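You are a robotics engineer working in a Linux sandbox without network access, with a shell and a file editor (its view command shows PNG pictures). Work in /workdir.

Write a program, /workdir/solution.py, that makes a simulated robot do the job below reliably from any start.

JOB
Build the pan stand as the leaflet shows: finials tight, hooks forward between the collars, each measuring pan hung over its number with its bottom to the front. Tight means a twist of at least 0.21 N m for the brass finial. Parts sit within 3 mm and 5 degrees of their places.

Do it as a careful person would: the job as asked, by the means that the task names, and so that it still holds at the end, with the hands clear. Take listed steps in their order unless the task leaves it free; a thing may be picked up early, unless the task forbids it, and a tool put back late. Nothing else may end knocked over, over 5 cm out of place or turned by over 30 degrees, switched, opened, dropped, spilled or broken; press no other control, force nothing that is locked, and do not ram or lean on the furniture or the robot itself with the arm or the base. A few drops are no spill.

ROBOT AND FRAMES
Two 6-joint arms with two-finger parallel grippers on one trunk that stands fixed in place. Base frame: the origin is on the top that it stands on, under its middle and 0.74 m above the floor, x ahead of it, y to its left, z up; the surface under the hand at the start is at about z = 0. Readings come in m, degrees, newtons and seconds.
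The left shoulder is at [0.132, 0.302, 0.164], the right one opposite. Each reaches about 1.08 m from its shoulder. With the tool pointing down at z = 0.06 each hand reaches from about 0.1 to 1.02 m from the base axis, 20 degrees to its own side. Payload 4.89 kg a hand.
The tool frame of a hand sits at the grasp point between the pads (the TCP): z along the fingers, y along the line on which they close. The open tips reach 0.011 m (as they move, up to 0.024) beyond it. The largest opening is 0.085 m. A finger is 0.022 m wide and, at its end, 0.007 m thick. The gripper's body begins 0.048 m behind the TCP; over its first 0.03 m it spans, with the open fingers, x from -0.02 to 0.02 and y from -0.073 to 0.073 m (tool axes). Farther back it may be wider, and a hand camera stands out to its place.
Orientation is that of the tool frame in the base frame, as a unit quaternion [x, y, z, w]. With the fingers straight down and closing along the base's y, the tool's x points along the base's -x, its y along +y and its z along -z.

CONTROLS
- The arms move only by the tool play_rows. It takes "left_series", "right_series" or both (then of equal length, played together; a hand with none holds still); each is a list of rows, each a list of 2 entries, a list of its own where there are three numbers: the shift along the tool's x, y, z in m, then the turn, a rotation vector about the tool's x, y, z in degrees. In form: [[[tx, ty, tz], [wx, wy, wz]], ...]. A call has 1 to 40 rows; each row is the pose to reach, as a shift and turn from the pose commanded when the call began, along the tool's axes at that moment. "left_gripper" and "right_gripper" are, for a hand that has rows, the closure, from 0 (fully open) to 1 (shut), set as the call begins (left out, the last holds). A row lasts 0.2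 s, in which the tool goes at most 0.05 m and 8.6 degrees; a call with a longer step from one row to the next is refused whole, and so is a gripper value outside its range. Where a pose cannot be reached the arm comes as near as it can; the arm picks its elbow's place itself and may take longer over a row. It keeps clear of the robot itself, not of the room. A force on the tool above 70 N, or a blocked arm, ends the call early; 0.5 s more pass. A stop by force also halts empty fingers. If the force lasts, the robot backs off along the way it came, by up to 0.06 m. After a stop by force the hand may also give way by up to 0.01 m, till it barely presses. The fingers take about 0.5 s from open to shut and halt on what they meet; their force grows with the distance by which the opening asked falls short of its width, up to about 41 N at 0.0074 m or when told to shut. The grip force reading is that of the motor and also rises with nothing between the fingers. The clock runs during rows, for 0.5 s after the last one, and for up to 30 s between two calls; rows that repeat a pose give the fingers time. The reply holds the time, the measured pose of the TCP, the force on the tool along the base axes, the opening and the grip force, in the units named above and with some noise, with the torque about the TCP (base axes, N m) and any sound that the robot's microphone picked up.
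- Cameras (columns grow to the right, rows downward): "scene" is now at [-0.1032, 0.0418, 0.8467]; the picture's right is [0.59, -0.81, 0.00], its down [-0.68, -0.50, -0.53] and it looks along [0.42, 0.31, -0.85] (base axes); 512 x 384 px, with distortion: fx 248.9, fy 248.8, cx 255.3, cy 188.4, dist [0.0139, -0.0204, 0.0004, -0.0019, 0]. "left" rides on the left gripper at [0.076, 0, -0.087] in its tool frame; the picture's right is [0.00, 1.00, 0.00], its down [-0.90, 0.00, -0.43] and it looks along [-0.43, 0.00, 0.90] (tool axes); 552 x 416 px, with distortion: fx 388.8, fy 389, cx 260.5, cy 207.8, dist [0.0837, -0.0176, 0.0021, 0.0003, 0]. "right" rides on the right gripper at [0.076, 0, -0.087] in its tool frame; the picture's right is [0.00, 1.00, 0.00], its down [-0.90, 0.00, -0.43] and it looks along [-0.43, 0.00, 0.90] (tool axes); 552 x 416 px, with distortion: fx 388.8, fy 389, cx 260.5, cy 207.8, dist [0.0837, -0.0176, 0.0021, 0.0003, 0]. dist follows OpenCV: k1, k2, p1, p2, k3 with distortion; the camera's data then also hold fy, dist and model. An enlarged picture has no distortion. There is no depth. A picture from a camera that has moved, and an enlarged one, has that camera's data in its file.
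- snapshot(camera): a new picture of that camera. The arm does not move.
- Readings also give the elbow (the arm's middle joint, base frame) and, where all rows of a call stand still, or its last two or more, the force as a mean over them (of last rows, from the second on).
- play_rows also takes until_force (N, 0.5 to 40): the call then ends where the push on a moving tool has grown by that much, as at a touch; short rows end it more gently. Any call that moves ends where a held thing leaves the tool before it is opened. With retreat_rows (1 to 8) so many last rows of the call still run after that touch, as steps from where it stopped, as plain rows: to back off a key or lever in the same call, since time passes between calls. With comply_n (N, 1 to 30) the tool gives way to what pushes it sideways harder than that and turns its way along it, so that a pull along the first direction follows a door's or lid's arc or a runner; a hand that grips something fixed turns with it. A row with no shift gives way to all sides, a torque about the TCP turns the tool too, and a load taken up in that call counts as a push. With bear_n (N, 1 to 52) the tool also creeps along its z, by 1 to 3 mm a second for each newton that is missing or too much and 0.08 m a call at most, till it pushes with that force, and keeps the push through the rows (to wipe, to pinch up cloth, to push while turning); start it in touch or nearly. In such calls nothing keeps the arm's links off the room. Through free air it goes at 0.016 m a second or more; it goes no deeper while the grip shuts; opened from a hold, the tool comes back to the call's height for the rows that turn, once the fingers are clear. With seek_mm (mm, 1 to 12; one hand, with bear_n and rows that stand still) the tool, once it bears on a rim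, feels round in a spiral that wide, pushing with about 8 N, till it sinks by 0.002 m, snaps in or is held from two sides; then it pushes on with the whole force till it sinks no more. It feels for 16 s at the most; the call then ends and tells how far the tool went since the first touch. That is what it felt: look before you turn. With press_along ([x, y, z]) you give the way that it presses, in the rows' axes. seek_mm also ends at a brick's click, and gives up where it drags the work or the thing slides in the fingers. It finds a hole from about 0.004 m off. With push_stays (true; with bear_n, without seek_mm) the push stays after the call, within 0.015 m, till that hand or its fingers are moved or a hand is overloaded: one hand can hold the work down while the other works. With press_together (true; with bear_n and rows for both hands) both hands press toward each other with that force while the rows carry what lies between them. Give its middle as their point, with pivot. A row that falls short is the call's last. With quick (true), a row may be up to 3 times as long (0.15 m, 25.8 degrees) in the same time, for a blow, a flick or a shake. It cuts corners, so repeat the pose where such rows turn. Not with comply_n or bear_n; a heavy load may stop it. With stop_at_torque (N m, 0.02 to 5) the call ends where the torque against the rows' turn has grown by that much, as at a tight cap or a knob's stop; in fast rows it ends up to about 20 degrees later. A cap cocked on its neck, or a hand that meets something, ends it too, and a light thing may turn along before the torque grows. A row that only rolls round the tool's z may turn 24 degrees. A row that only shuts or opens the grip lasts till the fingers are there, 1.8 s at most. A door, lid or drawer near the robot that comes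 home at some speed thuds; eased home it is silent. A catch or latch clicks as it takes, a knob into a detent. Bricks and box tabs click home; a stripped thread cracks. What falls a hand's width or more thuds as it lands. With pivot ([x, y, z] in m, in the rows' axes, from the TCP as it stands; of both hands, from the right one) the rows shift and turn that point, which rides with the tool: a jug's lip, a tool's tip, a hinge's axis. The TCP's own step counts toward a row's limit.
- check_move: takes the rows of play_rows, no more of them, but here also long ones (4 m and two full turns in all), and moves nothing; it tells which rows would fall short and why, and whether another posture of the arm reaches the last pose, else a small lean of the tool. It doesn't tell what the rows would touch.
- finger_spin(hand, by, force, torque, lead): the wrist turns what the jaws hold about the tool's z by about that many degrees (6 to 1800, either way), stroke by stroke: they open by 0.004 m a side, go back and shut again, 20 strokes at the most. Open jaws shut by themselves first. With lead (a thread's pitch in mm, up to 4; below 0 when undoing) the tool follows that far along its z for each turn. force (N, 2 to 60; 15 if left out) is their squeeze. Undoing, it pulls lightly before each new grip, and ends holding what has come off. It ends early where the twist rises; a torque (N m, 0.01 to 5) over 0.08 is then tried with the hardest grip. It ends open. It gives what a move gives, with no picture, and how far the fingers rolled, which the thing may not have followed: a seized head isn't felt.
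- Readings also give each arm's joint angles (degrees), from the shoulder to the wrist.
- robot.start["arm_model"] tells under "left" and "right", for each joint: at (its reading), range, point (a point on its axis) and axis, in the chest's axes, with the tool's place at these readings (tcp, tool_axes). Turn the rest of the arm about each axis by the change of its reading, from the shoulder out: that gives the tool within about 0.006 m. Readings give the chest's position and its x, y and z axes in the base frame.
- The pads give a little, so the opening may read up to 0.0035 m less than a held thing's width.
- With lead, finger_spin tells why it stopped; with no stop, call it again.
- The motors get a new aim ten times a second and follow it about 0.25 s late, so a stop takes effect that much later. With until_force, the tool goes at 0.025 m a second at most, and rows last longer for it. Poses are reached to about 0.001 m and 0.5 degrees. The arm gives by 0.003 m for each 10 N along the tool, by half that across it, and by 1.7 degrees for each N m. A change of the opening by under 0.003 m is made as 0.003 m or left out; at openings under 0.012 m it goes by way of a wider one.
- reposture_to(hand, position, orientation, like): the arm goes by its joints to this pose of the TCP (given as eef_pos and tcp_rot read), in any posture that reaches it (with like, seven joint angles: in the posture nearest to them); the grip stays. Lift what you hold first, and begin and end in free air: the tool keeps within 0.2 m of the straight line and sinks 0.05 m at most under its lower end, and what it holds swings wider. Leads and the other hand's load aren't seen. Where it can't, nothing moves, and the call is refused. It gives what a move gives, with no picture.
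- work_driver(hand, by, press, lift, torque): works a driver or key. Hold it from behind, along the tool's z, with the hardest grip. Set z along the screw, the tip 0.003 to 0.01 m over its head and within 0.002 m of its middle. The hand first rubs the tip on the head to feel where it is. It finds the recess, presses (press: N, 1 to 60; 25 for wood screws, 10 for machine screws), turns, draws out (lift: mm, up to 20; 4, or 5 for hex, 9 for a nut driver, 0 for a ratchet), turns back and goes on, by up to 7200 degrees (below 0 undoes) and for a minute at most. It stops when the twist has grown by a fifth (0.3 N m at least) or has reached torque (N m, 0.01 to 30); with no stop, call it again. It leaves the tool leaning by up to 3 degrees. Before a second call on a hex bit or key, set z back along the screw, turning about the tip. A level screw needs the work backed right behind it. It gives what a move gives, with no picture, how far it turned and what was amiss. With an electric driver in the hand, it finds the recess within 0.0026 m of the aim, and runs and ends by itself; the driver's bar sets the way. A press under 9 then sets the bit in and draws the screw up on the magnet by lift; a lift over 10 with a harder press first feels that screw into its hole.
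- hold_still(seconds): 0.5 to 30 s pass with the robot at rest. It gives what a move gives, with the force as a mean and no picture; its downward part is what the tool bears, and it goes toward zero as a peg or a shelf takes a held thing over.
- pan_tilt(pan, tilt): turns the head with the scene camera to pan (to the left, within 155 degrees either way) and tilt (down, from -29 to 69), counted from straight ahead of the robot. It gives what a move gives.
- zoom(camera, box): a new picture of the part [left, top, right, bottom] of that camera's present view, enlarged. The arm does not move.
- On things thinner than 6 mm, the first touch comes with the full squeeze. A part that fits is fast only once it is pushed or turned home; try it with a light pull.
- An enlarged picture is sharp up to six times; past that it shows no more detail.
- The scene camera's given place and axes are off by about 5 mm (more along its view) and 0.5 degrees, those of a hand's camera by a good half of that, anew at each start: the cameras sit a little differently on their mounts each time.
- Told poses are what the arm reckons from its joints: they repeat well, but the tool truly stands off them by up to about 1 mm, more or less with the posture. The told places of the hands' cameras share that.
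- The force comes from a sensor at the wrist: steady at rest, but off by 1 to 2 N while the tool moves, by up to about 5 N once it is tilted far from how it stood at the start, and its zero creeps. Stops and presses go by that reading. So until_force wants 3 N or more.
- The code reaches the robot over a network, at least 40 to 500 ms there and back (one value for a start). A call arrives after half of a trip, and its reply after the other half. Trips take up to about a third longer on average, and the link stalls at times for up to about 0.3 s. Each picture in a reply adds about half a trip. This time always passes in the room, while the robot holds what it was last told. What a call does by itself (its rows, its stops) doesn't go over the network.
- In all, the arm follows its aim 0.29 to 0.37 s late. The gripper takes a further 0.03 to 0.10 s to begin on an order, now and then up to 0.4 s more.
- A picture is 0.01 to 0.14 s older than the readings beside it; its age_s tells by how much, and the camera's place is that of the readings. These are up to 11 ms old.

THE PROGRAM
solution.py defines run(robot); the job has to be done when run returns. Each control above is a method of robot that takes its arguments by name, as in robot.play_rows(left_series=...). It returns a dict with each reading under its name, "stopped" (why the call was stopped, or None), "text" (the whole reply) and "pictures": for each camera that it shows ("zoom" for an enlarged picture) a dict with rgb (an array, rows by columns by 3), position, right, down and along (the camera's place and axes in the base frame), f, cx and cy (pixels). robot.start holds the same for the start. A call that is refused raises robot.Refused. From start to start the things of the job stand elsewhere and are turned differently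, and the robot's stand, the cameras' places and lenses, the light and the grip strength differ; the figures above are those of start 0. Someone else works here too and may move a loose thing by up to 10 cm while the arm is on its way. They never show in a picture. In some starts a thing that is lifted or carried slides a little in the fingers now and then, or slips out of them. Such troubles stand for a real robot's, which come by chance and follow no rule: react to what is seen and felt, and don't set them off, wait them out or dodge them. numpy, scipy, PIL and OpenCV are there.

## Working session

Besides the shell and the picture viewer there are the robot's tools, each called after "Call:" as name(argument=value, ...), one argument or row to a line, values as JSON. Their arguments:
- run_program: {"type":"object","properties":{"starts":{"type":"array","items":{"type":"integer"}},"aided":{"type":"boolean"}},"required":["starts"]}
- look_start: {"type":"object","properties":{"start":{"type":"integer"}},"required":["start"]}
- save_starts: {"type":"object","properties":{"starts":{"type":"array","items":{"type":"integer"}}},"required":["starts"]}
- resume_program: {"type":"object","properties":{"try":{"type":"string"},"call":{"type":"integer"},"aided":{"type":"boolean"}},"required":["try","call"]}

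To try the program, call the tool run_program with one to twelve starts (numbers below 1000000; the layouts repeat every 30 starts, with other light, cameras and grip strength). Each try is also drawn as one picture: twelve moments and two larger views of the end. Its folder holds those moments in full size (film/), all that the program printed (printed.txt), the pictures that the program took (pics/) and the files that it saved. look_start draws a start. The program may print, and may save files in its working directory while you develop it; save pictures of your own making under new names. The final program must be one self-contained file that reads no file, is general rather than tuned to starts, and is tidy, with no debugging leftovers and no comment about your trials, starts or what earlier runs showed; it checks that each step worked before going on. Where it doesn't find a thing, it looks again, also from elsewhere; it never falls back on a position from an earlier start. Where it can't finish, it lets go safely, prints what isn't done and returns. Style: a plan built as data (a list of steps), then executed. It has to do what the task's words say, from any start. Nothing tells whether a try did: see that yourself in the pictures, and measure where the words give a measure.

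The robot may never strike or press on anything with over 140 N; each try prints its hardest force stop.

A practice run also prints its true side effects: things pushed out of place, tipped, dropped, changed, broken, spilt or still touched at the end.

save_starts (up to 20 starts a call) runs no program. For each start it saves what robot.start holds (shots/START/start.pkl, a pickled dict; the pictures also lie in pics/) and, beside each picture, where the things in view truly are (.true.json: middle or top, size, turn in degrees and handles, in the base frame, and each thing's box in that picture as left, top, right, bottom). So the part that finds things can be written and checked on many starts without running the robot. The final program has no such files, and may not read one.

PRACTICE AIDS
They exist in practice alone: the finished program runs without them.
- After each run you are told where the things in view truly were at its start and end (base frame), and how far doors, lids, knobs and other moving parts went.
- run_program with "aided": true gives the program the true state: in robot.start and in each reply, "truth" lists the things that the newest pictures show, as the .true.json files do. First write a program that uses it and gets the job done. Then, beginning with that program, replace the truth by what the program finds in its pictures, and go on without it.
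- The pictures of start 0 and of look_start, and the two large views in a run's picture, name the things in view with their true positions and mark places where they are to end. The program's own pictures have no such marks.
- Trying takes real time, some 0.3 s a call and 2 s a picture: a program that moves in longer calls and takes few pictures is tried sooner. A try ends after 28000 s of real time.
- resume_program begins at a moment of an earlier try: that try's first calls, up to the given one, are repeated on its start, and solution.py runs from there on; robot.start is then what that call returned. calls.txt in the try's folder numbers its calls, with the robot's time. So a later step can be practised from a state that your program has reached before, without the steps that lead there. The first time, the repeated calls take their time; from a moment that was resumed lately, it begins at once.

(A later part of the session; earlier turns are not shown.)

Call:
run_program(
  starts=[174,175,176,177,178,179,180,181,182,183,184,193],
)

```text
start 174: the program ran to its end; ended at 1154 s after 482 calls; force stops 0; side effects: none; picture: runs/041_start174/film.png
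truly, at the start (base frame, m): limestone foot middle [0.258, 0.375, 0.024], turned 88.0 degrees; square brass post middle [0.239, -0.023, 0.123], turned 91.0 degrees; square brass post middle [0.237, 0.077, 0.123], turned 91.0 degrees; collared brass rail middle [0.445, 0.363, 0.025], turned 93.0 degrees; saddle hook middle [0.353, -0.044, 0.049], turned 91.0 degrees; saddle hook middle [0.353, 0.004, 0.049], turned 91.0 degrees; saddle hook middle [0.352, 0.052, 0.049], turned 91.0 degrees; saddle hook middle [0.352, 0.1, 0.049], turned 91.0 degrees; small measuring pan middle [0.407, 0.769, 0.026], turned -90.0 degrees; large measuring pan middle [0.406, 0.669, 0.029], turned -90.0 degrees; brass finial middle [0.434, -0.021, 0.027], turned 91.0 degrees; brass finial middle [0.432, 0.079, 0.027], turned 91.0 degrees; hook board middle [0.338, 0.028, 0.037], turned 91.0 degrees; rail board middle [0.445, 0.363, 0.009], turned 93.0 degrees; pan board middle [0.325, 0.72, 0.006], turned 90.0 degrees
truly, at the end (base frame, m): limestone foot middle [0.307, 0.374, 0.024], turned 88.0 degrees; square brass post middle [0.312, 0.534, 0.132], turned 87.0 degrees; square brass post middle [0.303, 0.214, 0.132], turned 87.0 degrees; collared brass rail middle [0.308, 0.374, 0.228], turned 89.0 degrees; saddle hook middle [0.324, 0.482, 0.211], turned 89.0 degrees; saddle hook middle [0.322, 0.41, 0.211], turned 89.0 degrees; saddle hook middle [0.32, 0.339, 0.211], turned 89.0 degrees; tiny measuring pan middle [0.326, 0.265, 0.143], turned -91.0 degrees; small measuring pan middle [0.328, 0.339, 0.139], turned -92.0 degrees; medium measuring pan middle [0.33, 0.41, 0.136], turned -91.0 degrees; large measuring pan middle [0.333, 0.482, 0.133], turned -91.0 degrees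; rail board middle [0.445, 0.363, 0.009], turned 93.0 degrees
80 ml pan | The pan stand is built.
END clock 1154 real 851 calls 482 pics 168

start 175: the program ran to its end; ended at 1180 s after 495 calls; force stops 0; side effects: none; picture: runs/041_start175/film.png
truly, at the start (base frame, m): limestone foot middle [0.231, 0.423, 0.024], turned 95.0 degrees; square brass post middle [0.248, 0.034, 0.123], turned 89.0 degrees; square brass post middle [0.249, 0.134, 0.123], turned 89.0 degrees; collared brass rail middle [0.458, 0.403, 0.027], turned 90.0 degrees; saddle hook middle [0.361, 0.01, 0.049], turned 89.0 degrees; saddle hook middle [0.362, 0.058, 0.049], turned 89.0 degrees; saddle hook middle [0.363, 0.106, 0.049], turned 89.0 degrees; saddle hook middle [0.364, 0.154, 0.049], turned 89.0 degrees; tiny measuring pan middle [0.248, 0.7, 0.024], turned -90.0 degrees; small measuring pan middle [0.406, 0.8, 0.026], turned -90.0 degrees; medium measuring pan middle [0.248, 0.8, 0.028], turned -90.0 degrees; large measuring pan middle [0.406, 0.7, 0.029], turned -90.0 degrees; brass finial middle [0.443, 0.03, 0.027], turned 89.0 degrees; brass finial middle [0.444, 0.13, 0.027], turned 89.0 degrees; pan board middle [0.325, 0.75, 0.006], turned 90.0 degrees; hook board middle [0.348, 0.082, 0.037], turned 89.0 degrees
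truly, at the end (base frame, m): limestone foot middle [0.31, 0.426, 0.024], turned 94.0 degrees; square brass post middle [0.3, 0.586, 0.132], turned 92.0 degrees; square brass post middle [0.321, 0.267, 0.132], turned 92.0 degrees; collared brass rail middle [0.311, 0.427, 0.228], turned 94.0 degrees; saddle hook middle [0.317, 0.536, 0.211], turned 94.0 degrees; saddle hook middle [0.322, 0.463, 0.211], turned 94.0 degrees; saddle hook middle [0.327, 0.392, 0.211], turned 94.0 degrees; saddle hook middle [0.331, 0.319, 0.211], turned 94.0 degrees; tiny measuring pan middle [0.34, 0.319, 0.143], turned -86.0 degrees; small measuring pan middle [0.335, 0.392, 0.139], turned -88.0 degrees; medium measuring pan middle [0.33, 0.463, 0.136], turned -86.0 degrees; large measuring pan middle [0.326, 0.536, 0.133], turned -86.0 degrees; brass finial middle [0.321, 0.267, 0.25], turned 61.0 degrees; rail board middle [0.436, 0.429, 0.009], turned 93.0 degrees
80 ml pan | The pan stand is built.
END clock 1180 real 880 calls 495 pics 168

start 176: the program ran to its end; ended at 1966 s after 900 calls; force stops 0; side effects: none; picture: runs/041_start176/film.png
truly, at the start (base frame, m): limestone foot middle [0.223, 0.471, 0.024], turned 88.0 degrees; square brass post middle [0.25, 0.065, 0.123], turned 83.0 degrees; square brass post middle [0.261, 0.164, 0.123], turned 83.0 degrees; collared brass rail middle [0.452, 0.481, 0.022], turned 111.0 degrees; saddle hook middle [0.361, 0.03, 0.049], turned 83.0 degrees; saddle hook middle [0.366, 0.077, 0.049], turned 83.0 degrees; saddle hook middle [0.372, 0.125, 0.049], turned 83.0 degrees; saddle hook middle [0.378, 0.173, 0.049], turned 83.0 degrees; tiny measuring pan middle [0.248, 0.75, 0.024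], turned -90.0 degrees; small measuring pan middle [0.406, 0.85, 0.026], turned -90.0 degrees; medium measuring pan middle [0.248, 0.85, 0.028], turned -90.0 degrees; large measuring pan middle [0.406, 0.75, 0.029], turned -90.0 degrees; brass finial middle [0.443, 0.042, 0.027], turned 83.0 degrees; brass finial middle [0.443, 0.16, 0.027], turned 115.0 degrees; pan board middle [0.325, 0.8, 0.006], turned 90.0 degrees; hook board middle [0.355, 0.103, 0.037], turned 83.0 degrees
truly, at the end (base frame, m): limestone foot middle [0.31, 0.47, 0.024], turned 91.0 degrees; square brass post middle [0.308, 0.63, 0.132], turned 89.0 degrees; square brass post middle [0.312, 0.31, 0.132], turned 89.0 degrees; collared brass rail middle [0.31, 0.47, 0.228], turned 91.0 degrees; saddle hook middle [0.361, 0.03, 0.049], turned 83.0 degrees; saddle hook middle [0.367, 0.077, 0.049], turned 83.0 degrees; saddle hook middle [0.372, 0.125, 0.049], turned 83.0 degrees; tiny measuring pan middle [0.248, 0.75, 0.024], turned -90.0 degrees; small measuring pan middle [0.406, 0.85, 0.026], turned -90.0 degrees; medium measuring pan middle [0.248, 0.85, 0.028], turned -90.0 degrees; large measuring pan middle [0.406, 0.75, 0.029], turned -90.0 degrees; brass finial middle [0.309, 0.629, 0.25], turned -159.0 degrees; hook board middle [0.355, 0.103, 0.037], turned 83.0 degrees
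solution.py:1451: UserWarning: Gimbal lock detected. Setting third angle to zero since it is not possible to uniquely determine all angles.
  hint = self.move(part, *plan) if plan else self.fetch(part)
80 ml pan | Not done: hook 1, hook 2, hook 3, hook 4, 25 ml pan, 40 ml pan, 60 ml pan, 80 ml pan
END clock 1966 real 1328 calls 900 pics 268

start 177: the program ran to its end; ended at 1791 s after 699 calls; force stops 0; side effects: none; picture: runs/041_start177/film.png
truly, at the start (base frame, m): limestone foot middle [0.303, 0.411, 0.024], turned 85.0 degrees; square brass post middle [0.297, 0.024, 0.123], turned 85.0 degrees; square brass post middle [0.306, 0.124, 0.123], turned 85.0 degrees; collared brass rail middle [0.469, 0.415, 0.025], turned 78.0 degrees; saddle hook middle [0.409, -0.008, 0.049], turned 85.0 degrees; saddle hook middle [0.413, 0.04, 0.049], turned 85.0 degrees; saddle hook middle [0.417, 0.088, 0.049], turned 85.0 degrees; saddle hook middle [0.422, 0.136, 0.049], turned 85.0 degrees; tiny measuring pan middle [0.301, 0.715, 0.024], turned -92.0 degrees; small measuring pan middle [0.463, 0.808, 0.026], turned -92.0 degrees; large measuring pan middle [0.458, 0.709, 0.029], turned -92.0 degrees; brass finial middle [0.476, -0.006, 0.027], turned -54.0 degrees; brass finial middle [0.472, 0.109, 0.027], turned 178.0 degrees; hook board middle [0.401, 0.065, 0.037], turned 85.0 degrees; rail board middle [0.469, 0.415, 0.009], turned 78.0 degrees; pan board middle [0.379, 0.762, 0.006], turned 88.0 degrees
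truly, at the end (base frame, m): limestone foot middle [0.359, 0.404, 0.024], turned 85.0 degrees; square brass post middle [0.373, 0.563, 0.132], turned 84.0 degrees; square brass post middle [0.346, 0.244, 0.132], turned 84.0 degrees; collared brass rail middle [0.36, 0.403, 0.228], turned 85.0 degrees; saddle hook middle [0.382, 0.509, 0.211], turned 85.0 degrees; saddle hook middle [0.376, 0.438, 0.211], turned 85.0 degrees; saddle hook middle [0.37, 0.366, 0.211], turned 85.0 degrees; saddle hook middle [0.365, 0.295, 0.211], turned 85.0 degrees; tiny measuring pan middle [0.373, 0.294, 0.143], turned -95.0 degrees; small measuring pan middle [0.379, 0.366, 0.139], turned -95.0 degrees; medium measuring pan middle [0.385, 0.437, 0.136], turned -95.0 degrees; large measuring pan middle [0.389, 0.509, 0.133], turned -94.0 degrees; brass finial middle [0.347, 0.244, 0.25], turned -84.0 degrees; rail board middle [0.475, 0.415, 0.009], turned 83.0 degrees
80 ml pan | The pan stand is built.
END clock 1790 real 1313 calls 699 pics 225

start 178: the program ran to its end; ended at 2580 s after 922 calls; force stops 0; side effects: none; picture: runs/041_start178/film.png
truly, at the start (base frame, m): limestone foot middle [0.306, 0.424, 0.024], turned 74.0 degrees; square brass post middle [0.297, 0.014, 0.123], turned 95.0 degrees; square brass post middle [0.289, 0.114, 0.123], turned 95.0 degrees; collared brass rail middle [0.531, 0.471, 0.009], turned 93.0 degrees; saddle hook middle [0.413, 0.002, 0.049], turned 95.0 degrees; saddle hook middle [0.409, 0.05, 0.049], turned 95.0 degrees; saddle hook middle [0.405, 0.097, 0.049], turned 95.0 degrees; saddle hook middle [0.401, 0.145, 0.049], turned 95.0 degrees; tiny measuring pan middle [0.298, 0.712,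 0.024], turned -91.0 degrees; small measuring pan middle [0.458, 0.808, 0.026], turned -91.0 degrees; large measuring pan middle [0.456, 0.708, 0.029], turned -91.0 degrees; brass finial middle [0.491, 0.03, 0.027], turned 95.0 degrees; brass finial middle [0.483, 0.13, 0.027], turned 95.0 degrees; hook board middle [0.393, 0.072, 0.037], turned 95.0 degrees; rail board middle [0.47, 0.42, 0.009], turned 90.0 degrees; pan board middle [0.376, 0.76, 0.006], turned 89.0 degrees
truly, at the end (base frame, m): limestone foot middle [0.355, 0.395, 0.024], turned 88.0 degrees; square brass post middle [0.362, 0.554, 0.132], turned 86.0 degrees; square brass post middle [0.349, 0.235, 0.132], turned 86.0 degrees; collared brass rail middle [0.362, 0.393, 0.228], turned 85.0 degrees; saddle hook middle [0.384, 0.5, 0.211], turned 85.0 degrees; saddle hook middle [0.378, 0.428, 0.211], turned 85.0 degrees; saddle hook middle [0.372, 0.356, 0.211], turned 85.0 degrees; saddle hook middle [0.366, 0.285, 0.211], turned 85.0 degrees; tiny measuring pan middle [0.375, 0.284, 0.143], turned -94.0 degrees; small measuring pan middle [0.38, 0.355, 0.139], turned -95.0 degrees; medium measuring pan middle [0.386, 0.428, 0.136], turned -94.0 degrees; large measuring pan middle [0.392, 0.499, 0.133], turned -93.0 degrees; brass finial middle [0.349, 0.235, 0.25], turned 72.0 degrees; rail board middle [0.47, 0.42, 0.009], turned 90.0 degrees
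solution.py:1451: UserWarning: Gimbal lock detected. Setting third angle to zero since it is not possible to uniquely determine all angles.
  hint = self.move(part, *plan) if plan else self.fetch(part)
80 ml pan | The pan stand is built.
END clock 2580 real 2094 calls 922 pics 288

start 179: the program ran to its end; ended at 1180 s after 487 calls; force stops 0; side effects: none; picture: runs/041_start179/film.png
truly, at the start (base frame, m): limestone foot middle [0.285, 0.407, 0.024], turned 91.0 degrees; square brass post middle [0.312, 0.021, 0.123], turned 92.0 degrees; square brass post middle [0.308, 0.121, 0.123], turned 92.0 degrees; collared brass rail middle [0.447, 0.42, 0.025], turned 89.0 degrees; saddle hook middle [0.427, 0.003, 0.049], turned 92.0 degrees; saddle hook middle [0.425, 0.051, 0.049], turned 92.0 degrees; saddle hook middle [0.423, 0.099, 0.049], turned 92.0 degrees; saddle hook middle [0.422, 0.147, 0.049], turned 92.0 degrees; large measuring pan middle [0.46, 0.729, 0.029], turned -85.0 degrees; brass finial middle [0.516, 0.012, 0.027], turned -98.0 degrees; brass finial middle [0.503, 0.128, 0.027], turned 92.0 degrees; rail board middle [0.447, 0.42, 0.009], turned 89.0 degrees; hook board middle [0.41, 0.075, 0.037], turned 92.0 degrees; pan board middle [0.375, 0.772, 0.006], turned 95.0 degrees
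truly, at the end (base frame, m): limestone foot middle [0.342, 0.399, 0.024], turned 89.0 degrees; square brass post middle [0.346, 0.559, 0.132], turned 87.0 degrees; square brass post middle [0.339, 0.239, 0.132], turned 87.0 degrees; collared brass rail middle [0.342, 0.399, 0.228], turned 89.0 degrees; saddle hook middle [0.358, 0.505, 0.211], turned 89.0 degrees; saddle hook middle [0.356, 0.435, 0.211], turned 89.0 degrees; saddle hook middle [0.355, 0.362, 0.211], turned 89.0 degrees; saddle hook middle [0.353, 0.291, 0.211], turned 89.0 degrees; tiny measuring pan middle [0.362, 0.291, 0.143], turned -91.0 degrees; small measuring pan middle [0.363, 0.362, 0.139], turned -91.0 degrees; medium measuring pan middle [0.364, 0.435, 0.136], turned -91.0 degrees; large measuring pan middle [0.366, 0.505, 0.133], turned -96.0 degrees; brass finial middle [0.339, 0.239, 0.25], turned -127.0 degrees; rail board middle [0.447, 0.42, 0.009], turned 89.0 degrees
80 ml pan | The pan stand is built.
END clock 1180 real 867 calls 487 pics 168

start 180: the program ran to its end; ended at 1355 s after 511 calls; force stops 0; side effects: none; picture: runs/041_start180/film.png
truly, at the start (base frame, m): limestone foot middle [0.297, 0.41, 0.024], turned 93.0 degrees; square brass post middle [0.299, 0.012, 0.123], turned 91.0 degrees; square brass post middle [0.297, 0.112, 0.123], turned 91.0 degrees; collared brass rail middle [0.488, 0.47, 0.027], turned -92.0 degrees; saddle hook middle [0.414, -0.008, 0.049], turned 91.0 degrees; saddle hook middle [0.413, 0.04, 0.049], turned 91.0 degrees; saddle hook middle [0.412, 0.088, 0.049], turned 91.0 degrees; saddle hook middle [0.411, 0.136, 0.049], turned 91.0 degrees; tiny measuring pan middle [0.298, 0.7, 0.024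], turned -90.0 degrees; small measuring pan middle [0.456, 0.8, 0.026], turned -90.0 degrees; medium measuring pan middle [0.298, 0.8, 0.028], turned -90.0 degrees; large measuring pan middle [0.456, 0.7, 0.029], turned -90.0 degrees; brass finial middle [0.494, 0.015, 0.027], turned 91.0 degrees; brass finial middle [0.511, 0.099, 0.027], turned 2.0 degrees; hook board middle [0.398, 0.063, 0.037], turned 91.0 degrees; rail board middle [0.474, 0.425, 0.009], turned 86.0 degrees
truly, at the end (base frame, m): limestone foot middle [0.353, 0.41, 0.024], turned 90.0 degrees; square brass post middle [0.352, 0.57, 0.132], turned 89.0 degrees; square brass post middle [0.355, 0.25, 0.132], turned 89.0 degrees; collared brass rail middle [0.353, 0.411, 0.228], turned -89.0 degrees; saddle hook middle [0.365, 0.518, 0.211], turned 91.0 degrees; saddle hook middle [0.366, 0.447, 0.211], turned 91.0 degrees; saddle hook middle [0.367, 0.374, 0.211], turned 91.0 degrees; saddle hook middle [0.368, 0.302, 0.211], turned 91.0 degrees; tiny measuring pan middle [0.377, 0.302, 0.143], turned -89.0 degrees; small measuring pan middle [0.375, 0.375, 0.139], turned -89.0 degrees; medium measuring pan middle [0.375, 0.447, 0.136], turned -89.0 degrees; large measuring pan middle [0.375, 0.518, 0.133], turned -89.0 degrees; brass finial middle [0.355, 0.25, 0.25], turned 63.0 degrees; rail board middle [0.474, 0.425, 0.009], turned 86.0 degrees; pan board middle [0.375, 0.75, 0.006], turned 90.0 degrees
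80 ml pan | The pan stand is built.
END clock 1355 real 952 calls 511 pics 180

start 181: the program ran to its end; ended at 1305 s after 545 calls; force stops 0; side effects: none; picture: runs/041_start181/film.png
truly, at the start (base frame, m): limestone foot middle [0.29, 0.423, 0.024], turned 90.0 degrees; square brass post middle [0.285, 0.035, 0.123], turned 90.0 degrees; square brass post middle [0.285, 0.135, 0.123], turned 90.0 degrees; collared brass rail middle [0.463, 0.393, 0.026], turned 76.0 degrees; saddle hook middle [0.399, 0.013, 0.049], turned 90.0 degrees; saddle hook middle [0.399, 0.061, 0.049], turned 90.0 degrees; saddle hook middle [0.399, 0.109, 0.049], turned 90.0 degrees; saddle hook middle [0.399, 0.157, 0.049], turned 90.0 degrees; small measuring pan middle [0.456, 0.8, 0.026], turned -90.0 degrees; large measuring pan middle [0.456, 0.7, 0.029], turned -90.0 degrees; brass finial middle [0.48, 0.035, 0.027], turned 90.0 degrees; brass finial middle [0.479, 0.146, 0.027], turned -44.0 degrees; hook board middle [0.385, 0.085, 0.037], turned 90.0 degrees; pan board middle [0.375, 0.75, 0.006], turned 90.0 degrees; rail board middle [0.478, 0.425, 0.009], turned 90.0 degrees
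truly, at the end (base frame, m): limestone foot middle [0.345, 0.421, 0.024], turned 94.0 degrees; square brass post middle [0.335, 0.581, 0.132], turned 92.0 degrees; square brass post middle [0.355, 0.261, 0.132], turned 92.0 degrees; collared brass rail middle [0.345, 0.421, 0.228], turned 94.0 degrees; saddle hook middle [0.351, 0.53, 0.211], turned 94.0 degrees; saddle hook middle [0.356, 0.457, 0.211], turned 94.0 degrees; saddle hook middle [0.361, 0.386, 0.211], turned 94.0 degrees; saddle hook middle [0.365, 0.314, 0.211], turned 94.0 degrees; tiny measuring pan middle [0.373, 0.314, 0.143], turned -87.0 degrees; small measuring pan middle [0.37, 0.387, 0.139], turned -86.0 degrees; medium measuring pan middle [0.365, 0.458, 0.136], turned -86.0 degrees; large measuring pan middle [0.361, 0.531, 0.133], turned -86.0 degrees; brass finial middle [0.355, 0.261, 0.25], turned 66.0 degrees; rail board middle [0.478, 0.425, 0.009], turned 90.0 degrees; pan board middle [0.375, 0.75, 0.006], turned 90.0 degrees
80 ml pan | The pan stand is built.
END clock 1305 real 973 calls 545 pics 181

start 182: the program ran to its end; ended at 2055 s after 716 calls; force stops 0; side effects: none; picture: runs/041_start182/film.png
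truly, at the start (base frame, m): limestone foot middle [0.281, 0.524, 0.024], turned 97.0 degrees; square brass post middle [0.287, 0.134, 0.123], turned 90.0 degrees; square brass post middle [0.286, 0.234, 0.123], turned 90.0 degrees; collared brass rail middle [0.47, 0.52, 0.025], turned 90.0 degrees; saddle hook middle [0.401, 0.112, 0.049], turned 90.0 degrees; saddle hook middle [0.401, 0.16, 0.049], turned 90.0 degrees; saddle hook middle [0.401, 0.208, 0.049], turned 90.0 degrees; saddle hook middle [0.4, 0.256, 0.049], turned 90.0 degrees; tiny measuring pan middle [0.298, 0.8, 0.024], turned -90.0 degrees; small measuring pan middle [0.456, 0.9, 0.026], turned -90.0 degrees; medium measuring pan middle [0.298, 0.9, 0.028], turned -90.0 degrees; large measuring pan middle [0.456, 0.8, 0.029], turned -90.0 degrees; brass finial middle [0.493, 0.146, 0.027], turned 14.0 degrees; brass finial middle [0.481, 0.235, 0.027], turned 90.0 degrees; pan board middle [0.375, 0.85, 0.006], turned 90.0 degrees; hook board middle [0.386, 0.184, 0.037], turned 90.0 degrees
truly, at the end (base frame, m): limestone foot middle [0.336, 0.535, 0.024], turned 99.0 degrees; square brass post middle [0.31, 0.693, 0.132], turned 98.0 degrees; square brass post middle [0.362, 0.377, 0.132], turned 98.0 degrees; collared brass rail middle [0.336, 0.535, 0.228], turned 99.0 degrees; saddle hook middle [0.385, 0.384, 0.056], turned 80.0 degrees; saddle hook middle [0.344, 0.572, 0.211], turned 99.0 degrees; saddle hook middle [0.355, 0.503, 0.211], turned 99.0 degrees; tiny measuring pan middle [0.375, 0.432, 0.143], turned -82.0 degrees; small measuring pan middle [0.363, 0.504, 0.139], turned -81.0 degrees; medium measuring pan middle [0.352, 0.573, 0.136], turned -81.0 degrees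; brass finial middle [0.362, 0.377, 0.25], turned -16.0 degrees; rail board middle [0.47, 0.52, 0.009], turned 90.0 degrees
80 ml pan | Not done: hook 4, 80 ml pan
END clock 2055 real 1666 calls 716 pics 264

start 183: the program ran to its end; ended at 1369 s after 591 calls; force stops 0; side effects: none; picture: runs/041_start183/film.png
truly, at the start (base frame, m): limestone foot middle [0.302, 0.508, 0.024], turned 88.0 degrees; square brass post middle [0.303, 0.116, 0.123], turned 87.0 degrees; square brass post middle [0.307, 0.216, 0.123], turned 87.0 degrees; collared brass rail middle [0.478, 0.487, 0.024], turned 65.0 degrees; saddle hook middle [0.416, 0.089, 0.049], turned 87.0 degrees; saddle hook middle [0.42, 0.185, 0.049], turned 87.0 degrees; saddle hook middle [0.422, 0.233, 0.049], turned 87.0 degrees; tiny measuring pan middle [0.298, 0.8, 0.024], turned -90.0 degrees; small measuring pan middle [0.456, 0.9, 0.026], turned -90.0 degrees; medium measuring pan middle [0.298, 0.9, 0.028], turned -90.0 degrees; large measuring pan middle [0.456, 0.8, 0.029], turned -90.0 degrees; brass finial middle [0.497, 0.108, 0.027], turned 87.0 degrees; brass finial middle [0.482, 0.211, 0.027], turned 87.0 degrees; pan board middle [0.375, 0.85, 0.006], turned 90.0 degrees; pan stand leaflet middle [0.07, 0.846, 0.133], turned 83.0 degrees; teal t-shirt middle [0.255, 1.148, 0.022], its own corners (two of the hem, then the upper outer ends) [[0.232, 1.199, 0.003], [0.261, 1.144, 0.002], [0.193, 1.116, 0.001], [0.37, 1.192, 0.001]], the middle of its top edge [0.29, 1.103, 0.002], 22% lying open
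truly, at the end (base frame, m): limestone foot middle [0.344, 0.508, 0.024], turned 94.0 degrees; square brass post middle [0.333, 0.667, 0.132], turned 92.0 degrees; square brass post middle [0.355, 0.348, 0.132], turned 92.0 degrees; collared brass rail middle [0.344, 0.508, 0.228], turned 94.0 degrees; saddle hook middle [0.35, 0.617, 0.211], turned 94.0 degrees; saddle hook middle [0.355, 0.544, 0.211], turned 94.0 degrees; saddle hook middle [0.36, 0.473, 0.211], turned 94.0 degrees; saddle hook middle [0.365, 0.401, 0.211], turned 94.0 degrees; tiny measuring pan middle [0.373, 0.401, 0.143], turned -86.0 degrees; small measuring pan middle [0.368, 0.474, 0.139], turned -86.0 degrees; medium measuring pan middle [0.363, 0.545, 0.136], turned -87.0 degrees; large measuring pan middle [0.358, 0.617, 0.133], turned -86.0 degrees; brass finial middle [0.355, 0.348, 0.25], turned 59.0 degrees; rail board middle [0.464, 0.518, 0.009], turned 93.0 degrees; pan board middle [0.375, 0.85, 0.006], turned 90.0 degrees
80 ml pan | The pan stand is built.
END clock 1369 real 988 calls 591 pics 197

start 184: the program ran to its end; ended at 1413 s after 544 calls; force stops 0; side effects: none; picture: runs/041_start184/film.png
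truly, at the start (base frame, m): limestone foot middle [0.299, 0.421, 0.024], turned 91.0 degrees; square brass post middle [0.292, 0.013, 0.123], turned 90.0 degrees; square brass post middle [0.292, 0.113, 0.123], turned 90.0 degrees; collared brass rail middle [0.446, 0.486, 0.025], turned -103.0 degrees; saddle hook middle [0.406, -0.009, 0.049], turned 90.0 degrees; saddle hook middle [0.407, 0.039, 0.049], turned 90.0 degrees; saddle hook middle [0.407, 0.087, 0.049], turned 90.0 degrees; saddle hook middle [0.407, 0.135, 0.049], turned 90.0 degrees; tiny measuring pan middle [0.3, 0.705, 0.024], turned -92.0 degrees; small measuring pan middle [0.462, 0.798, 0.026], turned -92.0 degrees; large measuring pan middle [0.458, 0.698, 0.029], turned -92.0 degrees; brass finial middle [0.495, 0.03, 0.027], turned 156.0 degrees; brass finial middle [0.476, 0.124, 0.027], turned 44.0 degrees; hook board middle [0.392, 0.063, 0.037], turned 90.0 degrees; pan board middle [0.379, 0.752, 0.006], turned 88.0 degrees; rail board middle [0.46, 0.418, 0.009], turned 88.0 degrees
truly, at the end (base frame, m): limestone foot middle [0.347, 0.407, 0.024], turned 90.0 degrees; square brass post middle [0.347, 0.567, 0.132], turned 88.0 degrees; square brass post middle [0.347, 0.247, 0.132], turned 90.0 degrees; collared brass rail middle [0.347, 0.408, 0.228], turned -90.0 degrees; saddle hook middle [0.361, 0.516, 0.211], turned 90.0 degrees; saddle hook middle [0.361, 0.443, 0.211], turned 90.0 degrees; saddle hook middle [0.361, 0.371, 0.211], turned 90.0 degrees; saddle hook middle [0.361, 0.3, 0.211], turned 90.0 degrees; tiny measuring pan middle [0.37, 0.3, 0.143], turned -90.0 degrees; small measuring pan middle [0.37, 0.371, 0.139], turned -90.0 degrees; medium measuring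 pan middle [0.369, 0.443, 0.136], turned -90.0 degrees; large measuring pan middle [0.369, 0.516, 0.133], turned -91.0 degrees; brass finial middle [0.34, 0.21, 0.011], turned 41.0 degrees; rail board middle [0.46, 0.418, 0.009], turned 88.0 degrees; pan board middle [0.379, 0.752, 0.006], turned 88.0 degrees
80 ml pan | Not done: finial 1
END clock 1413 real 1116 calls 544 pics 194

start 193: the program ran to its end; ended at 1456 s after 630 calls; force stops 0; side effects: none; picture: runs/041_start193/film.png
truly, at the start (base frame, m): square brass post middle [0.257, 0.173, 0.123], turned 92.0 degrees; square brass post middle [0.253, 0.273, 0.123], turned 92.0 degrees; collared brass rail middle [0.428, 0.577, 0.025], turned -104.0 degrees; saddle hook middle [0.373, 0.155, 0.049], turned 92.0 degrees; saddle hook middle [0.371, 0.203, 0.049], turned 92.0 degrees; saddle hook middle [0.369, 0.251, 0.049], turned 92.0 degrees; saddle hook middle [0.367, 0.299, 0.049], turned 92.0 degrees; small measuring pan middle [0.406, 0.95, 0.026], turned -90.0 degrees; large measuring pan middle [0.406, 0.85, 0.029], turned -90.0 degrees; brass finial middle [0.452, 0.181, 0.027], turned 92.0 degrees; brass finial middle [0.438, 0.275, 0.027], turned 26.0 degrees; rail board middle [0.451, 0.566, 0.009], turned 80.0 degrees; hook board middle [0.355, 0.227, 0.037], turned 92.0 degrees
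truly, at the end (base frame, m): limestone foot middle [0.298, 0.547, 0.024], turned 96.0 degrees; square brass post middle [0.282, 0.707, 0.132], turned 95.0 degrees; square brass post middle [0.315, 0.388, 0.132], turned 95.0 degrees; collared brass rail middle [0.298, 0.547, 0.228], turned -84.0 degrees; saddle hook middle [0.3, 0.657, 0.211], turned 96.0 degrees; saddle hook middle [0.308, 0.586, 0.211], turned 96.0 degrees; saddle hook middle [0.315, 0.512, 0.211], turned 96.0 degrees; tiny measuring pan middle [0.331, 0.441, 0.143], turned -83.0 degrees; small measuring pan middle [0.323, 0.513, 0.139], turned -83.0 degrees; medium measuring pan middle [0.317, 0.588, 0.136], turned -84.0 degrees; large measuring pan middle [0.309, 0.657, 0.133], turned -84.0 degrees; brass finial middle [0.315, 0.388, 0.25], turned 65.0 degrees; brass finial middle [0.282, 0.707, 0.25], turned 7.0 degrees; rail board middle [0.451, 0.566, 0.009], turned 80.0 degrees
80 ml pan | The pan stand is built.
END clock 1456 real 1150 calls 630 pics 211
```

```bash
cd /workdir; ls; wc -l src/*; ls dev | head -100
```

```text
dev
pics
runs
shots
solution.py
src
start0
   105 src/10_geometry.py
   117 src/15_shapes.py
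   110 src/20_kinematics.py
   169 src/30_motion.py
   226 src/40_vision.py
   139 src/50_parts.py
   198 src/60_bench.py
   137 src/65_finding.py
   361 src/70_handling.py
   416 src/80_job.py
  1978 total
base0.py
base1.py
cam.py
case.py
clear.py
debug.py
dropstat.py
dry.py
dryall.sh
e1.py
e2.py
e3.py
e4.py
e5.py
ed.py
explore1.py
fall.py
kin.py
layouts.py
lib.py
mk.py
mont.py
notes.sh
p1.py
p2.py
p3.py
p4.py
pairs.py
rec.sh
show.py
src_bak1
src_bak2
src_bak3
src_bak4
src_bak5
src_bak6
t.py
t2.py
t_fine.py
t_prec.py
t_survey.py
v1.py
v10.py
v11.py
v12.py
v13.py
v14.py
v2.py
v20.py
v3.py
v30.py
v31.py
v32.py
v33.py
v34.py
v35.py
v36.py
v4.py
v40.py
v41.py
v42.py
v43.py
v44.py
v45.py
v46.py
v5.py
v50.py
v51.py
v52.py
v6.py
v60.py
v61.py
v62.py
v63.py
v64.py
v65.py
v66.py
v7.py
v70.py
v71.py
v72.py
v8.py
v80.py
v81.py
v82.py
v83.py
v9.py
v90.py
v91.py
v92.py
v93.py
v94.py
```

```bash
cd /workdir; cat dev/rec.sh dev/notes.sh; dev/rec.sh 041 10 2>&1 | cut -c1-220 | head -120
```

```text
#!/bin/bash
# rec.sh RUNPREFIX : the lines that tell about troubles and recovery
for d in $(ls -d /workdir/runs/$1*); do echo "--- $(basename $d)"; grep -v '^== \|^   refit.*[0-9]  \[\|^   spot\|^   short\|^   inspect\|^   seen\|^   width\|^   spun\|^   peck\|^   foot\|^   rail\|finger_spin\|: touch$\|has slipped\|heard: \|left the tool' $d/notes.txt | python3 -c "
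import sys,re
out=[]
for l in sys.stdin:
    l=l.rstrip()
    m=re.match(r'   change \[ *(\S+) +(\S+) .*\] (\S+)',l)
    if m:
        s=' (%.0f %.0f)%s'%(float(m[1])*1000,float(m[2])*1000,m[3]) if float(m[3])>5 else ''
        if out and out[-1].startswith('  ch'): out[-1]+=s
        else: out.append('  ch'+s)
        continue
    if l.startswith('   changes'): out[-1]+=' |'+l[10:${2:-90}];continue
    l=re.sub(r'(SLIP .*) hand .* part (\[.*?\]) mm .* from.*',r'\1 at \2',l)
    l=re.sub(r'(study .*?) \[(.*?)\] \[(\d+).*?\] (\S+) .* up (\[.*?\]) mid',r'\1 [\2] v\3 \4 up\5',l)
    l=re.sub(r'(move .*?) \[.* tool (\[.*?\]) mm (\[.*?\]) deg to (\[.*?\]) mm (\[.*?\]) deg tool .*',r'\1 \2\3 to \4\5',l)
    l=re.sub(r'(-?\d+)\.\d*(?=[ \]])',lambda m:m[0] if m[1] in('0','-0','1','-1') else m[1],l)
    out.append(re.sub(r' +',' ',l)[:170])
print('\n'.join(out))"; done
#!/bin/bash
# notes.sh RUNPREFIX [from pattern]
for d in $(ls -d /workdir/runs/$1*); do echo "--- $(basename $d)"; sed -n "/${2:-==}/,\$p" $d/notes.txt | grep -v '^  File\|^    [a-z~^][a-z~^_.]*[(. ~^]\|^       \|^Traceback' | cut -c1-${3:-220}; done
--- 041_start174
 refit finial 1 [0, 1, 3, 4] 0.00 FAILED [0. 0. 0.] mm [0. 0. 0.] deg
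The pan stand is built.
--- 041_start175
 move left finial 2 [446 129 53][180 0. 180] to [436 39 12 ][0. 0. 0.]
The pan stand is built.
--- 041_start176
 SLIP post 1 at [294 251 90 ]
  ch (218 203)169.6 |
 study post 1 [218 203 20] v30 0.67 up[-0. 1. -0.08] [174 220 16]
 move left post 1 [208 215 34][173 0. 179] to [496 -82 8 ][ 30 -90 0.]
 move left finial 2 [446 159 56][180 0. 180] to [440 52 12 ][0. 0. 0.]
 SLIP finial 2 at [443 567 62]
  ch (522 641)29.8 |
 study finial 2 [522 641 20] v101 0.56 up[-0.7 0.51 -0.5 ] [532 640 11]
 refit post 2 [104, 105] 0.15 FAILED [-0. 0. 0.] mm [-0.11 -1.76 -1.24] deg
finial 2: the post 2 is not in its socket
 move left finial 2 [540 645 27][ 52 43 -169] to [441 52 12][ 0. -7 0.]
 SLIP hook 4 at [360 373 249]
  ch (158 404)54.2 (349 180)5.6 |
 #408 play_rows | left hand out of reach, approached as far as the arm can: row 21 (row 21: the arm would meet the robot's body; short by 0.007 m and 1.0 degrees)
 #409 play_rows | left hand out of reach, approached as far as the arm can: row 1 (row 1: the arm would meet the robot's body; short by 0.005 m and 1.0 degrees)
 #410 play_rows | left hand out of reach, approached as far as the arm can: row 1 (row 1: the arm would meet the robot's body; short by 0.005 m and 1.0 degrees)
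 #411 play_rows | left hand out of reach, approached as far as the arm can: row 1 (row 1: the arm would meet the robot's body; short by 0.005 m and 1.0 degrees)
hook 1: the arm fell short of [154 344 80] mm [137 -36 147] deg
  ch (154 398)49.3 (350 179)6.9 |
 #430 play_rows | left hand out of reach, approached as far as the arm can: row 22 (row 22: the arm would meet the robot's body; short by 0.004 m and 0.0 degrees)
 #431 play_rows | left hand out of reach, approached as far as the arm can: row 1 (row 1: the arm would meet the robot's body; short by 0.005 m and 1.0 degrees)
 #432 play_rows | left hand out of reach, approached as far as the arm can: row 1 (row 1: the arm would meet the robot's body; short by 0.005 m and 1.0 degrees)
 #433 play_rows | left hand out of reach, approached as far as the arm can: row 1 (row 1: the arm would meet the robot's body; short by 0.005 m and 1.0 degrees)
hook 1: the arm fell short of [151 338 80] mm [137 -36 147] deg
  ch (156 397)49.2 (348 178)5.2 |
 #449 play_rows | left hand out of reach, approached as far as the arm can: row 22 (row 22: the arm would meet the robot's body; short by 0.005 m and 1.0 degrees)
 #450 play_rows | left hand out of reach, approached as far as the arm can: row 1 (row 1: the arm would meet the robot's body; short by 0.005 m and 1.0 degrees)
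 #451 play_rows | left hand out of reach, approached as far as the arm can: row 1 (row 1: the arm would meet the robot's body; short by 0.005 m and 1.0 degrees)
 #452 play_rows | left hand out of reach, approached as far as the arm can: row 1 (row 1: the arm would meet the robot's body; short by 0.005 m and 1.0 degrees)
hook 1: the arm fell short of [152 337 80] mm [137 -36 147] deg
  ch (155 398)49.0 (349 176)5.7 |
 #469 play_rows | left hand out of reach, approached as far as the arm can: row 22 (row 22: the arm would meet the robot's body; short by 0.005 m and 1.0 degrees)
 #470 play_rows | left hand out of reach, approached as far as the arm can: row 1 (row 1: the arm would meet the robot's body; short by 0.005 m and 1.0 degrees)
 #471 play_rows | left hand out of reach, approached as far as the arm can: row 1 (row 1: the arm would meet the robot's body; short by 0.005 m and 1.0 degrees)
 #472 play_rows | left hand out of reach, approached as far as the arm can: row 1 (row 1: the arm would meet the robot's body; short by 0.005 m and 1.0 degrees)
hook 1: the arm fell short of [152 338 80] mm [137 -36 147] deg
  ch (155 397)49.0 (350 177)6.6 |
 #491 play_rows | left hand out of reach, approached as far as the arm can: row 22 (row 22: the arm would meet the robot's body; short by 0.004 m and 1.0 degrees)
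 #492 play_rows | left hand out of reach, approached as far as the arm can: row 1 (row 1: the arm would meet the robot's body; short by 0.005 m and 1.0 degrees)
 #493 play_rows | left hand out of reach, approached as far as the arm can: row 1 (row 1: the arm would meet the robot's body; short by 0.005 m and 1.0 degrees)
 #494 play_rows | left hand out of reach, approached as far as the arm can: row 1 (row 1: the arm would meet the robot's body; short by 0.005 m and 1.0 degrees)
hook 1: the arm fell short of [152 337 80] mm [137 -36 147] deg
  ch (155 397)47.4 (350 174)6.2 |
 #513 play_rows | left hand out of reach, approached as far as the arm can: row 21 (row 21: the arm would meet the robot's body; short by 0.003 m and 0.0 degrees)
 #514 play_rows | left hand out of reach, approached as far as the arm can: row 1 (row 1: the arm would meet the robot's body; short by 0.005 m and 1.0 degrees)
 #515 play_rows | left hand out of reach, approached as far as the arm can: row 1 (row 1: the arm would meet the robot's body; short by 0.006 m and 1.0 degrees)
 #516 play_rows | left hand out of reach, approached as far as the arm can: row 1 (row 1: the arm would meet the robot's body; short by 0.006 m and 1.0 degrees)
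hook 2: the arm fell short of [151 338 80] mm [137 -36 147] deg
  ch (155 398)48.1 (348 174)5.3 |
 #535 play_rows | left hand out of reach, approached as far as the arm can: row 21 (row 21: the arm would meet the robot's body; short by 0.003 m and 0.0 degrees)
 #536 play_rows | left hand out of reach, approached as far as the arm can: row 2 (row 2: the arm would meet the robot's body; short by 0.006 m and 1.0 degrees)
 #537 play_rows | left hand out of reach, approached as far as the arm can: row 1 (row 1: the arm would meet the robot's body; short by 0.003 m and 0.0 degrees)
 #538 play_rows | left hand out of reach, approached as far as the arm can: row 1 (row 1: the arm would meet the robot's body; short by 0.003 m and 0.0 degrees)
hook 2: the arm fell short of [152 338 80] mm [137 -36 147] deg
  ch (154 398)49.6 (349 178)5.6 |
 #557 play_rows | left hand out of reach, approached as far as the arm can: row 21 (row 21: the arm would meet the robot's body; short by 0.003 m and 0.0 degrees)
 #558 play_rows | left hand out of reach, approached as far as the arm can: row 1 (row 1: the arm would meet the robot's body; short by 0.006 m and 1.0 degrees)
 #559 play_rows | left hand out of reach, approached as far as the arm can: row 1 (row 1: the arm would meet the robot's body; short by 0.006 m and 1.0 degrees)
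 #560 play_rows | left hand out of reach, approached as far as the arm can: row 1 (row 1: the arm would meet the robot's body; short by 0.006 m and 1.0 degrees)
hook 2: the arm fell short of [151 338 80] mm [137 -36 147] deg
  ch (155 397)48.0 (348 177)5.2 |
 #580 play_rows | left hand out of reach, approached as far as the arm can: row 21 (row 21: the arm would meet the robot's body; short by 0.003 m and 0.0 degrees)
 #581 play_rows | left hand out of reach, approached as far as the arm can: row 1 (row 1: the arm would meet the robot's body; short by 0.005 m and 1.0 degrees)
 #582 play_rows | left hand out of reach, approached as far as the arm can: row 1 (row 1: the arm would meet the robot's body; short by 0.005 m and 1.0 degrees)
 #583 play_rows | left hand out of reach, approached as far as the arm can: row 1 (row 1: the arm would meet the robot's body; short by 0.005 m and 1.0 degrees)
hook 2: the arm fell short of [152 338 80] mm [137 -36 147] deg
  ch (155 397)47.3 (348 179)5.7 |
 #602 play_rows | left hand out of reach, approached as far as the arm can: row 22 (row 22: the arm would meet the robot's body; short by 0.004 m and 1.0 degrees)
 #603 play_rows | left hand out of reach, approached as far as the arm can: row 1 (row 1: the arm would meet the robot's body; short by 0.005 m and 1.0 degrees)
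 #604 play_rows | left hand out of reach, approached as far as the arm can: row 1 (row 1: the arm would meet the robot's body; short by 0.005 m and 1.0 degrees)
 #605 play_rows | left hand out of reach, approached as far as the arm can: row 1 (row 1: the arm would meet the robot's body; short by 0.005 m and 1.0 degrees)
hook 2: the arm fell short of [151 337 80] mm [137 -36 147] deg
  ch (156 397)51.1 (349 176)5.6 |
 #622 play_rows | left hand out of reach, approached as far as the arm can: row 22 (row 22: the arm would meet the robot's body; short by 0.004 m and 0.0 degrees)
 #623 play_rows | left hand out of reach, approached as far as the arm can: row 1 (row 1: the arm would meet the robot's body; short by 0.005 m and 0.0 degrees)
 #624 play_rows | left hand out of reach, approached as far as the arm can: row 1 (row 1: the arm would meet the robot's body; short by 0.005 m and 1.0 degrees)
 #625 play_rows | left hand out of reach, approached as far as the arm can: row 1 (row 1: the arm would meet the robot's body; short by 0.005 m and 1.0 degrees)
hook 2: the arm fell short of [152 337 80] mm [137 -36 147] deg
  ch (156 398)48.0 (348 178)5.6 |
 #641 play_rows | left hand out of reach, approached as far as the arm can: row 21 (row 21: the arm would meet the robot's body; short by 0.003 m and 0.0 degrees)
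 #642 play_rows | left hand out of reach, approached as far as the arm can: row 1 (row 1: the arm would meet the robot's body; short by 0.005 m and 1.0 degrees)
 #643 play_rows | left hand out of reach, approached as far as the arm can: row 1 (row 1: the arm would meet the robot's body; short by 0.005 m and 1.0 degrees)
 #644 play_rows | left hand out of reach, approached as far as the arm can: row 1 (row 1: the arm would meet the robot's body; short by 0.005 m and 1.0 degrees)
hook 3: the arm fell short of [152 338 80] mm [137 -36 147] deg
  ch (155 397)49.4 (348 174)5.3 |
 #663 play_rows | left hand out of reach, approached as far as the arm can: row 21 (row 21: the arm would meet the robot's body; short by 0.003 m and 0.0 degrees)
 #664 play_rows | left hand out of reach, approached as far as the arm can: row 1 (row 1: the arm would meet the robot's body; short by 0.005 m and 1.0 degrees)
 #665 play_rows | left hand out of reach, approached as far as the arm can: row 1 (row 1: the arm would meet the robot's body; short by 0.005 m and 1.0 degrees)
 #666 play_rows | left hand out of reach, approached as far as the arm can: row 1 (row 1: the arm would meet the robot's body; short by 0.005 m and 1.0 degrees)
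hook 3: the arm fell short of [151 338 80] mm [137 -36 147] deg
  ch (156 398)48.4 (349 178)6.1 |
 #682 play_rows | left hand out of reach, approached as far as the arm can: row 22 (row 22: the arm would meet the robot's body; short by 0.005 m and 1.0 degrees)
 #683 play_rows | left hand out of reach, approached as far as the arm can: row 1 (row 1: the arm would meet the robot's body; short by 0.006 m and 1.0 degrees)
 #684 play_rows | left hand out of reach, approached as far as the arm can: row 1 (row 1: the arm would meet the robot's body; short by 0.006 m and 1.0 degrees)
 #685 play_rows | left hand out of reach, approached as far as the arm can: row 1 (row 1: the arm would meet the robot's body; short by 0.006 m and 1.0 degrees)
hook 3: the arm fell short of [152 338 80] mm [137 -36 147] deg
  ch (155 398)46.8 (350 175)6.2 |
 #704 play_rows | left hand out of reach, approached as far as the arm can: row 22 (row 22: the arm would meet the robot's body; short by 0.005 m and 1.0 degrees)
 #705 play_rows | left hand out of reach, approached as far as the arm can: row 1 (row 1: the arm would meet the robot's body; short by 0.005 m and 0.0 degrees)
 #706 play_rows | left hand out of reach, approached as far as the arm can: row 1 (row 1: the arm would meet the robot's body; short by 0.005 m and 0.0 degrees)
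 #707 play_rows | left hand out of reach, approached as far as the arm can: row 1 (row 1: the arm would meet the robot's body; short by 0.005 m and 0.0 degrees)
hook 3: the arm fell short of [152 338 80] mm [137 -36 147] deg
  ch (155 398)48.8 (349 179)6.3 |
 #723 play_rows | left hand out of reach, approached as far as the arm can: row 21 (row 21: the arm would meet the robot's body; short by 0.003 m and 0.0 degrees)
 #724 play_rows | left hand out of reach, approached as far as the arm can: row 1 (row 1: the arm would meet the robot's body; short by 0.006 m and 1.0 degrees)
 #725 play_rows | left hand out of reach, approached as far as the arm can: row 1 (row 1: the arm would meet the robot's body; short by 0.006 m and 1.0 degrees)
 #726 play_rows | left hand out of reach, approached as far as the arm can: row 1 (row 1: the arm would meet the robot's body; short by 0.006 m and 1.0 degrees)
hook 3: the arm fell short of [152 338 80] mm [137 -36 147] deg
  ch (154 398)49.5 (349 181)5.6 |
 #745 play_rows | left hand out of reach, approached as far as the arm can: row 22 (row 22: the arm would meet the robot's body; short by 0.004 m and 1.0 degrees)
 #746 play_rows | left hand out of reach, approached as far as the arm can: row 1 (row 1: the arm would meet the robot's body; short by 0.005 m and 1.0 degrees)
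 #747 play_rows | left hand out of reach, approached as far as the arm can: row 1 (row 1: the arm would meet the robot's body; short by 0.005 m and 1.0 degrees)
 #748 play_rows | left hand out of reach, approached as far as the arm can: row 1 (row 1: the arm would meet the robot's body; short by 0.005 m and 1.0 degrees)
```

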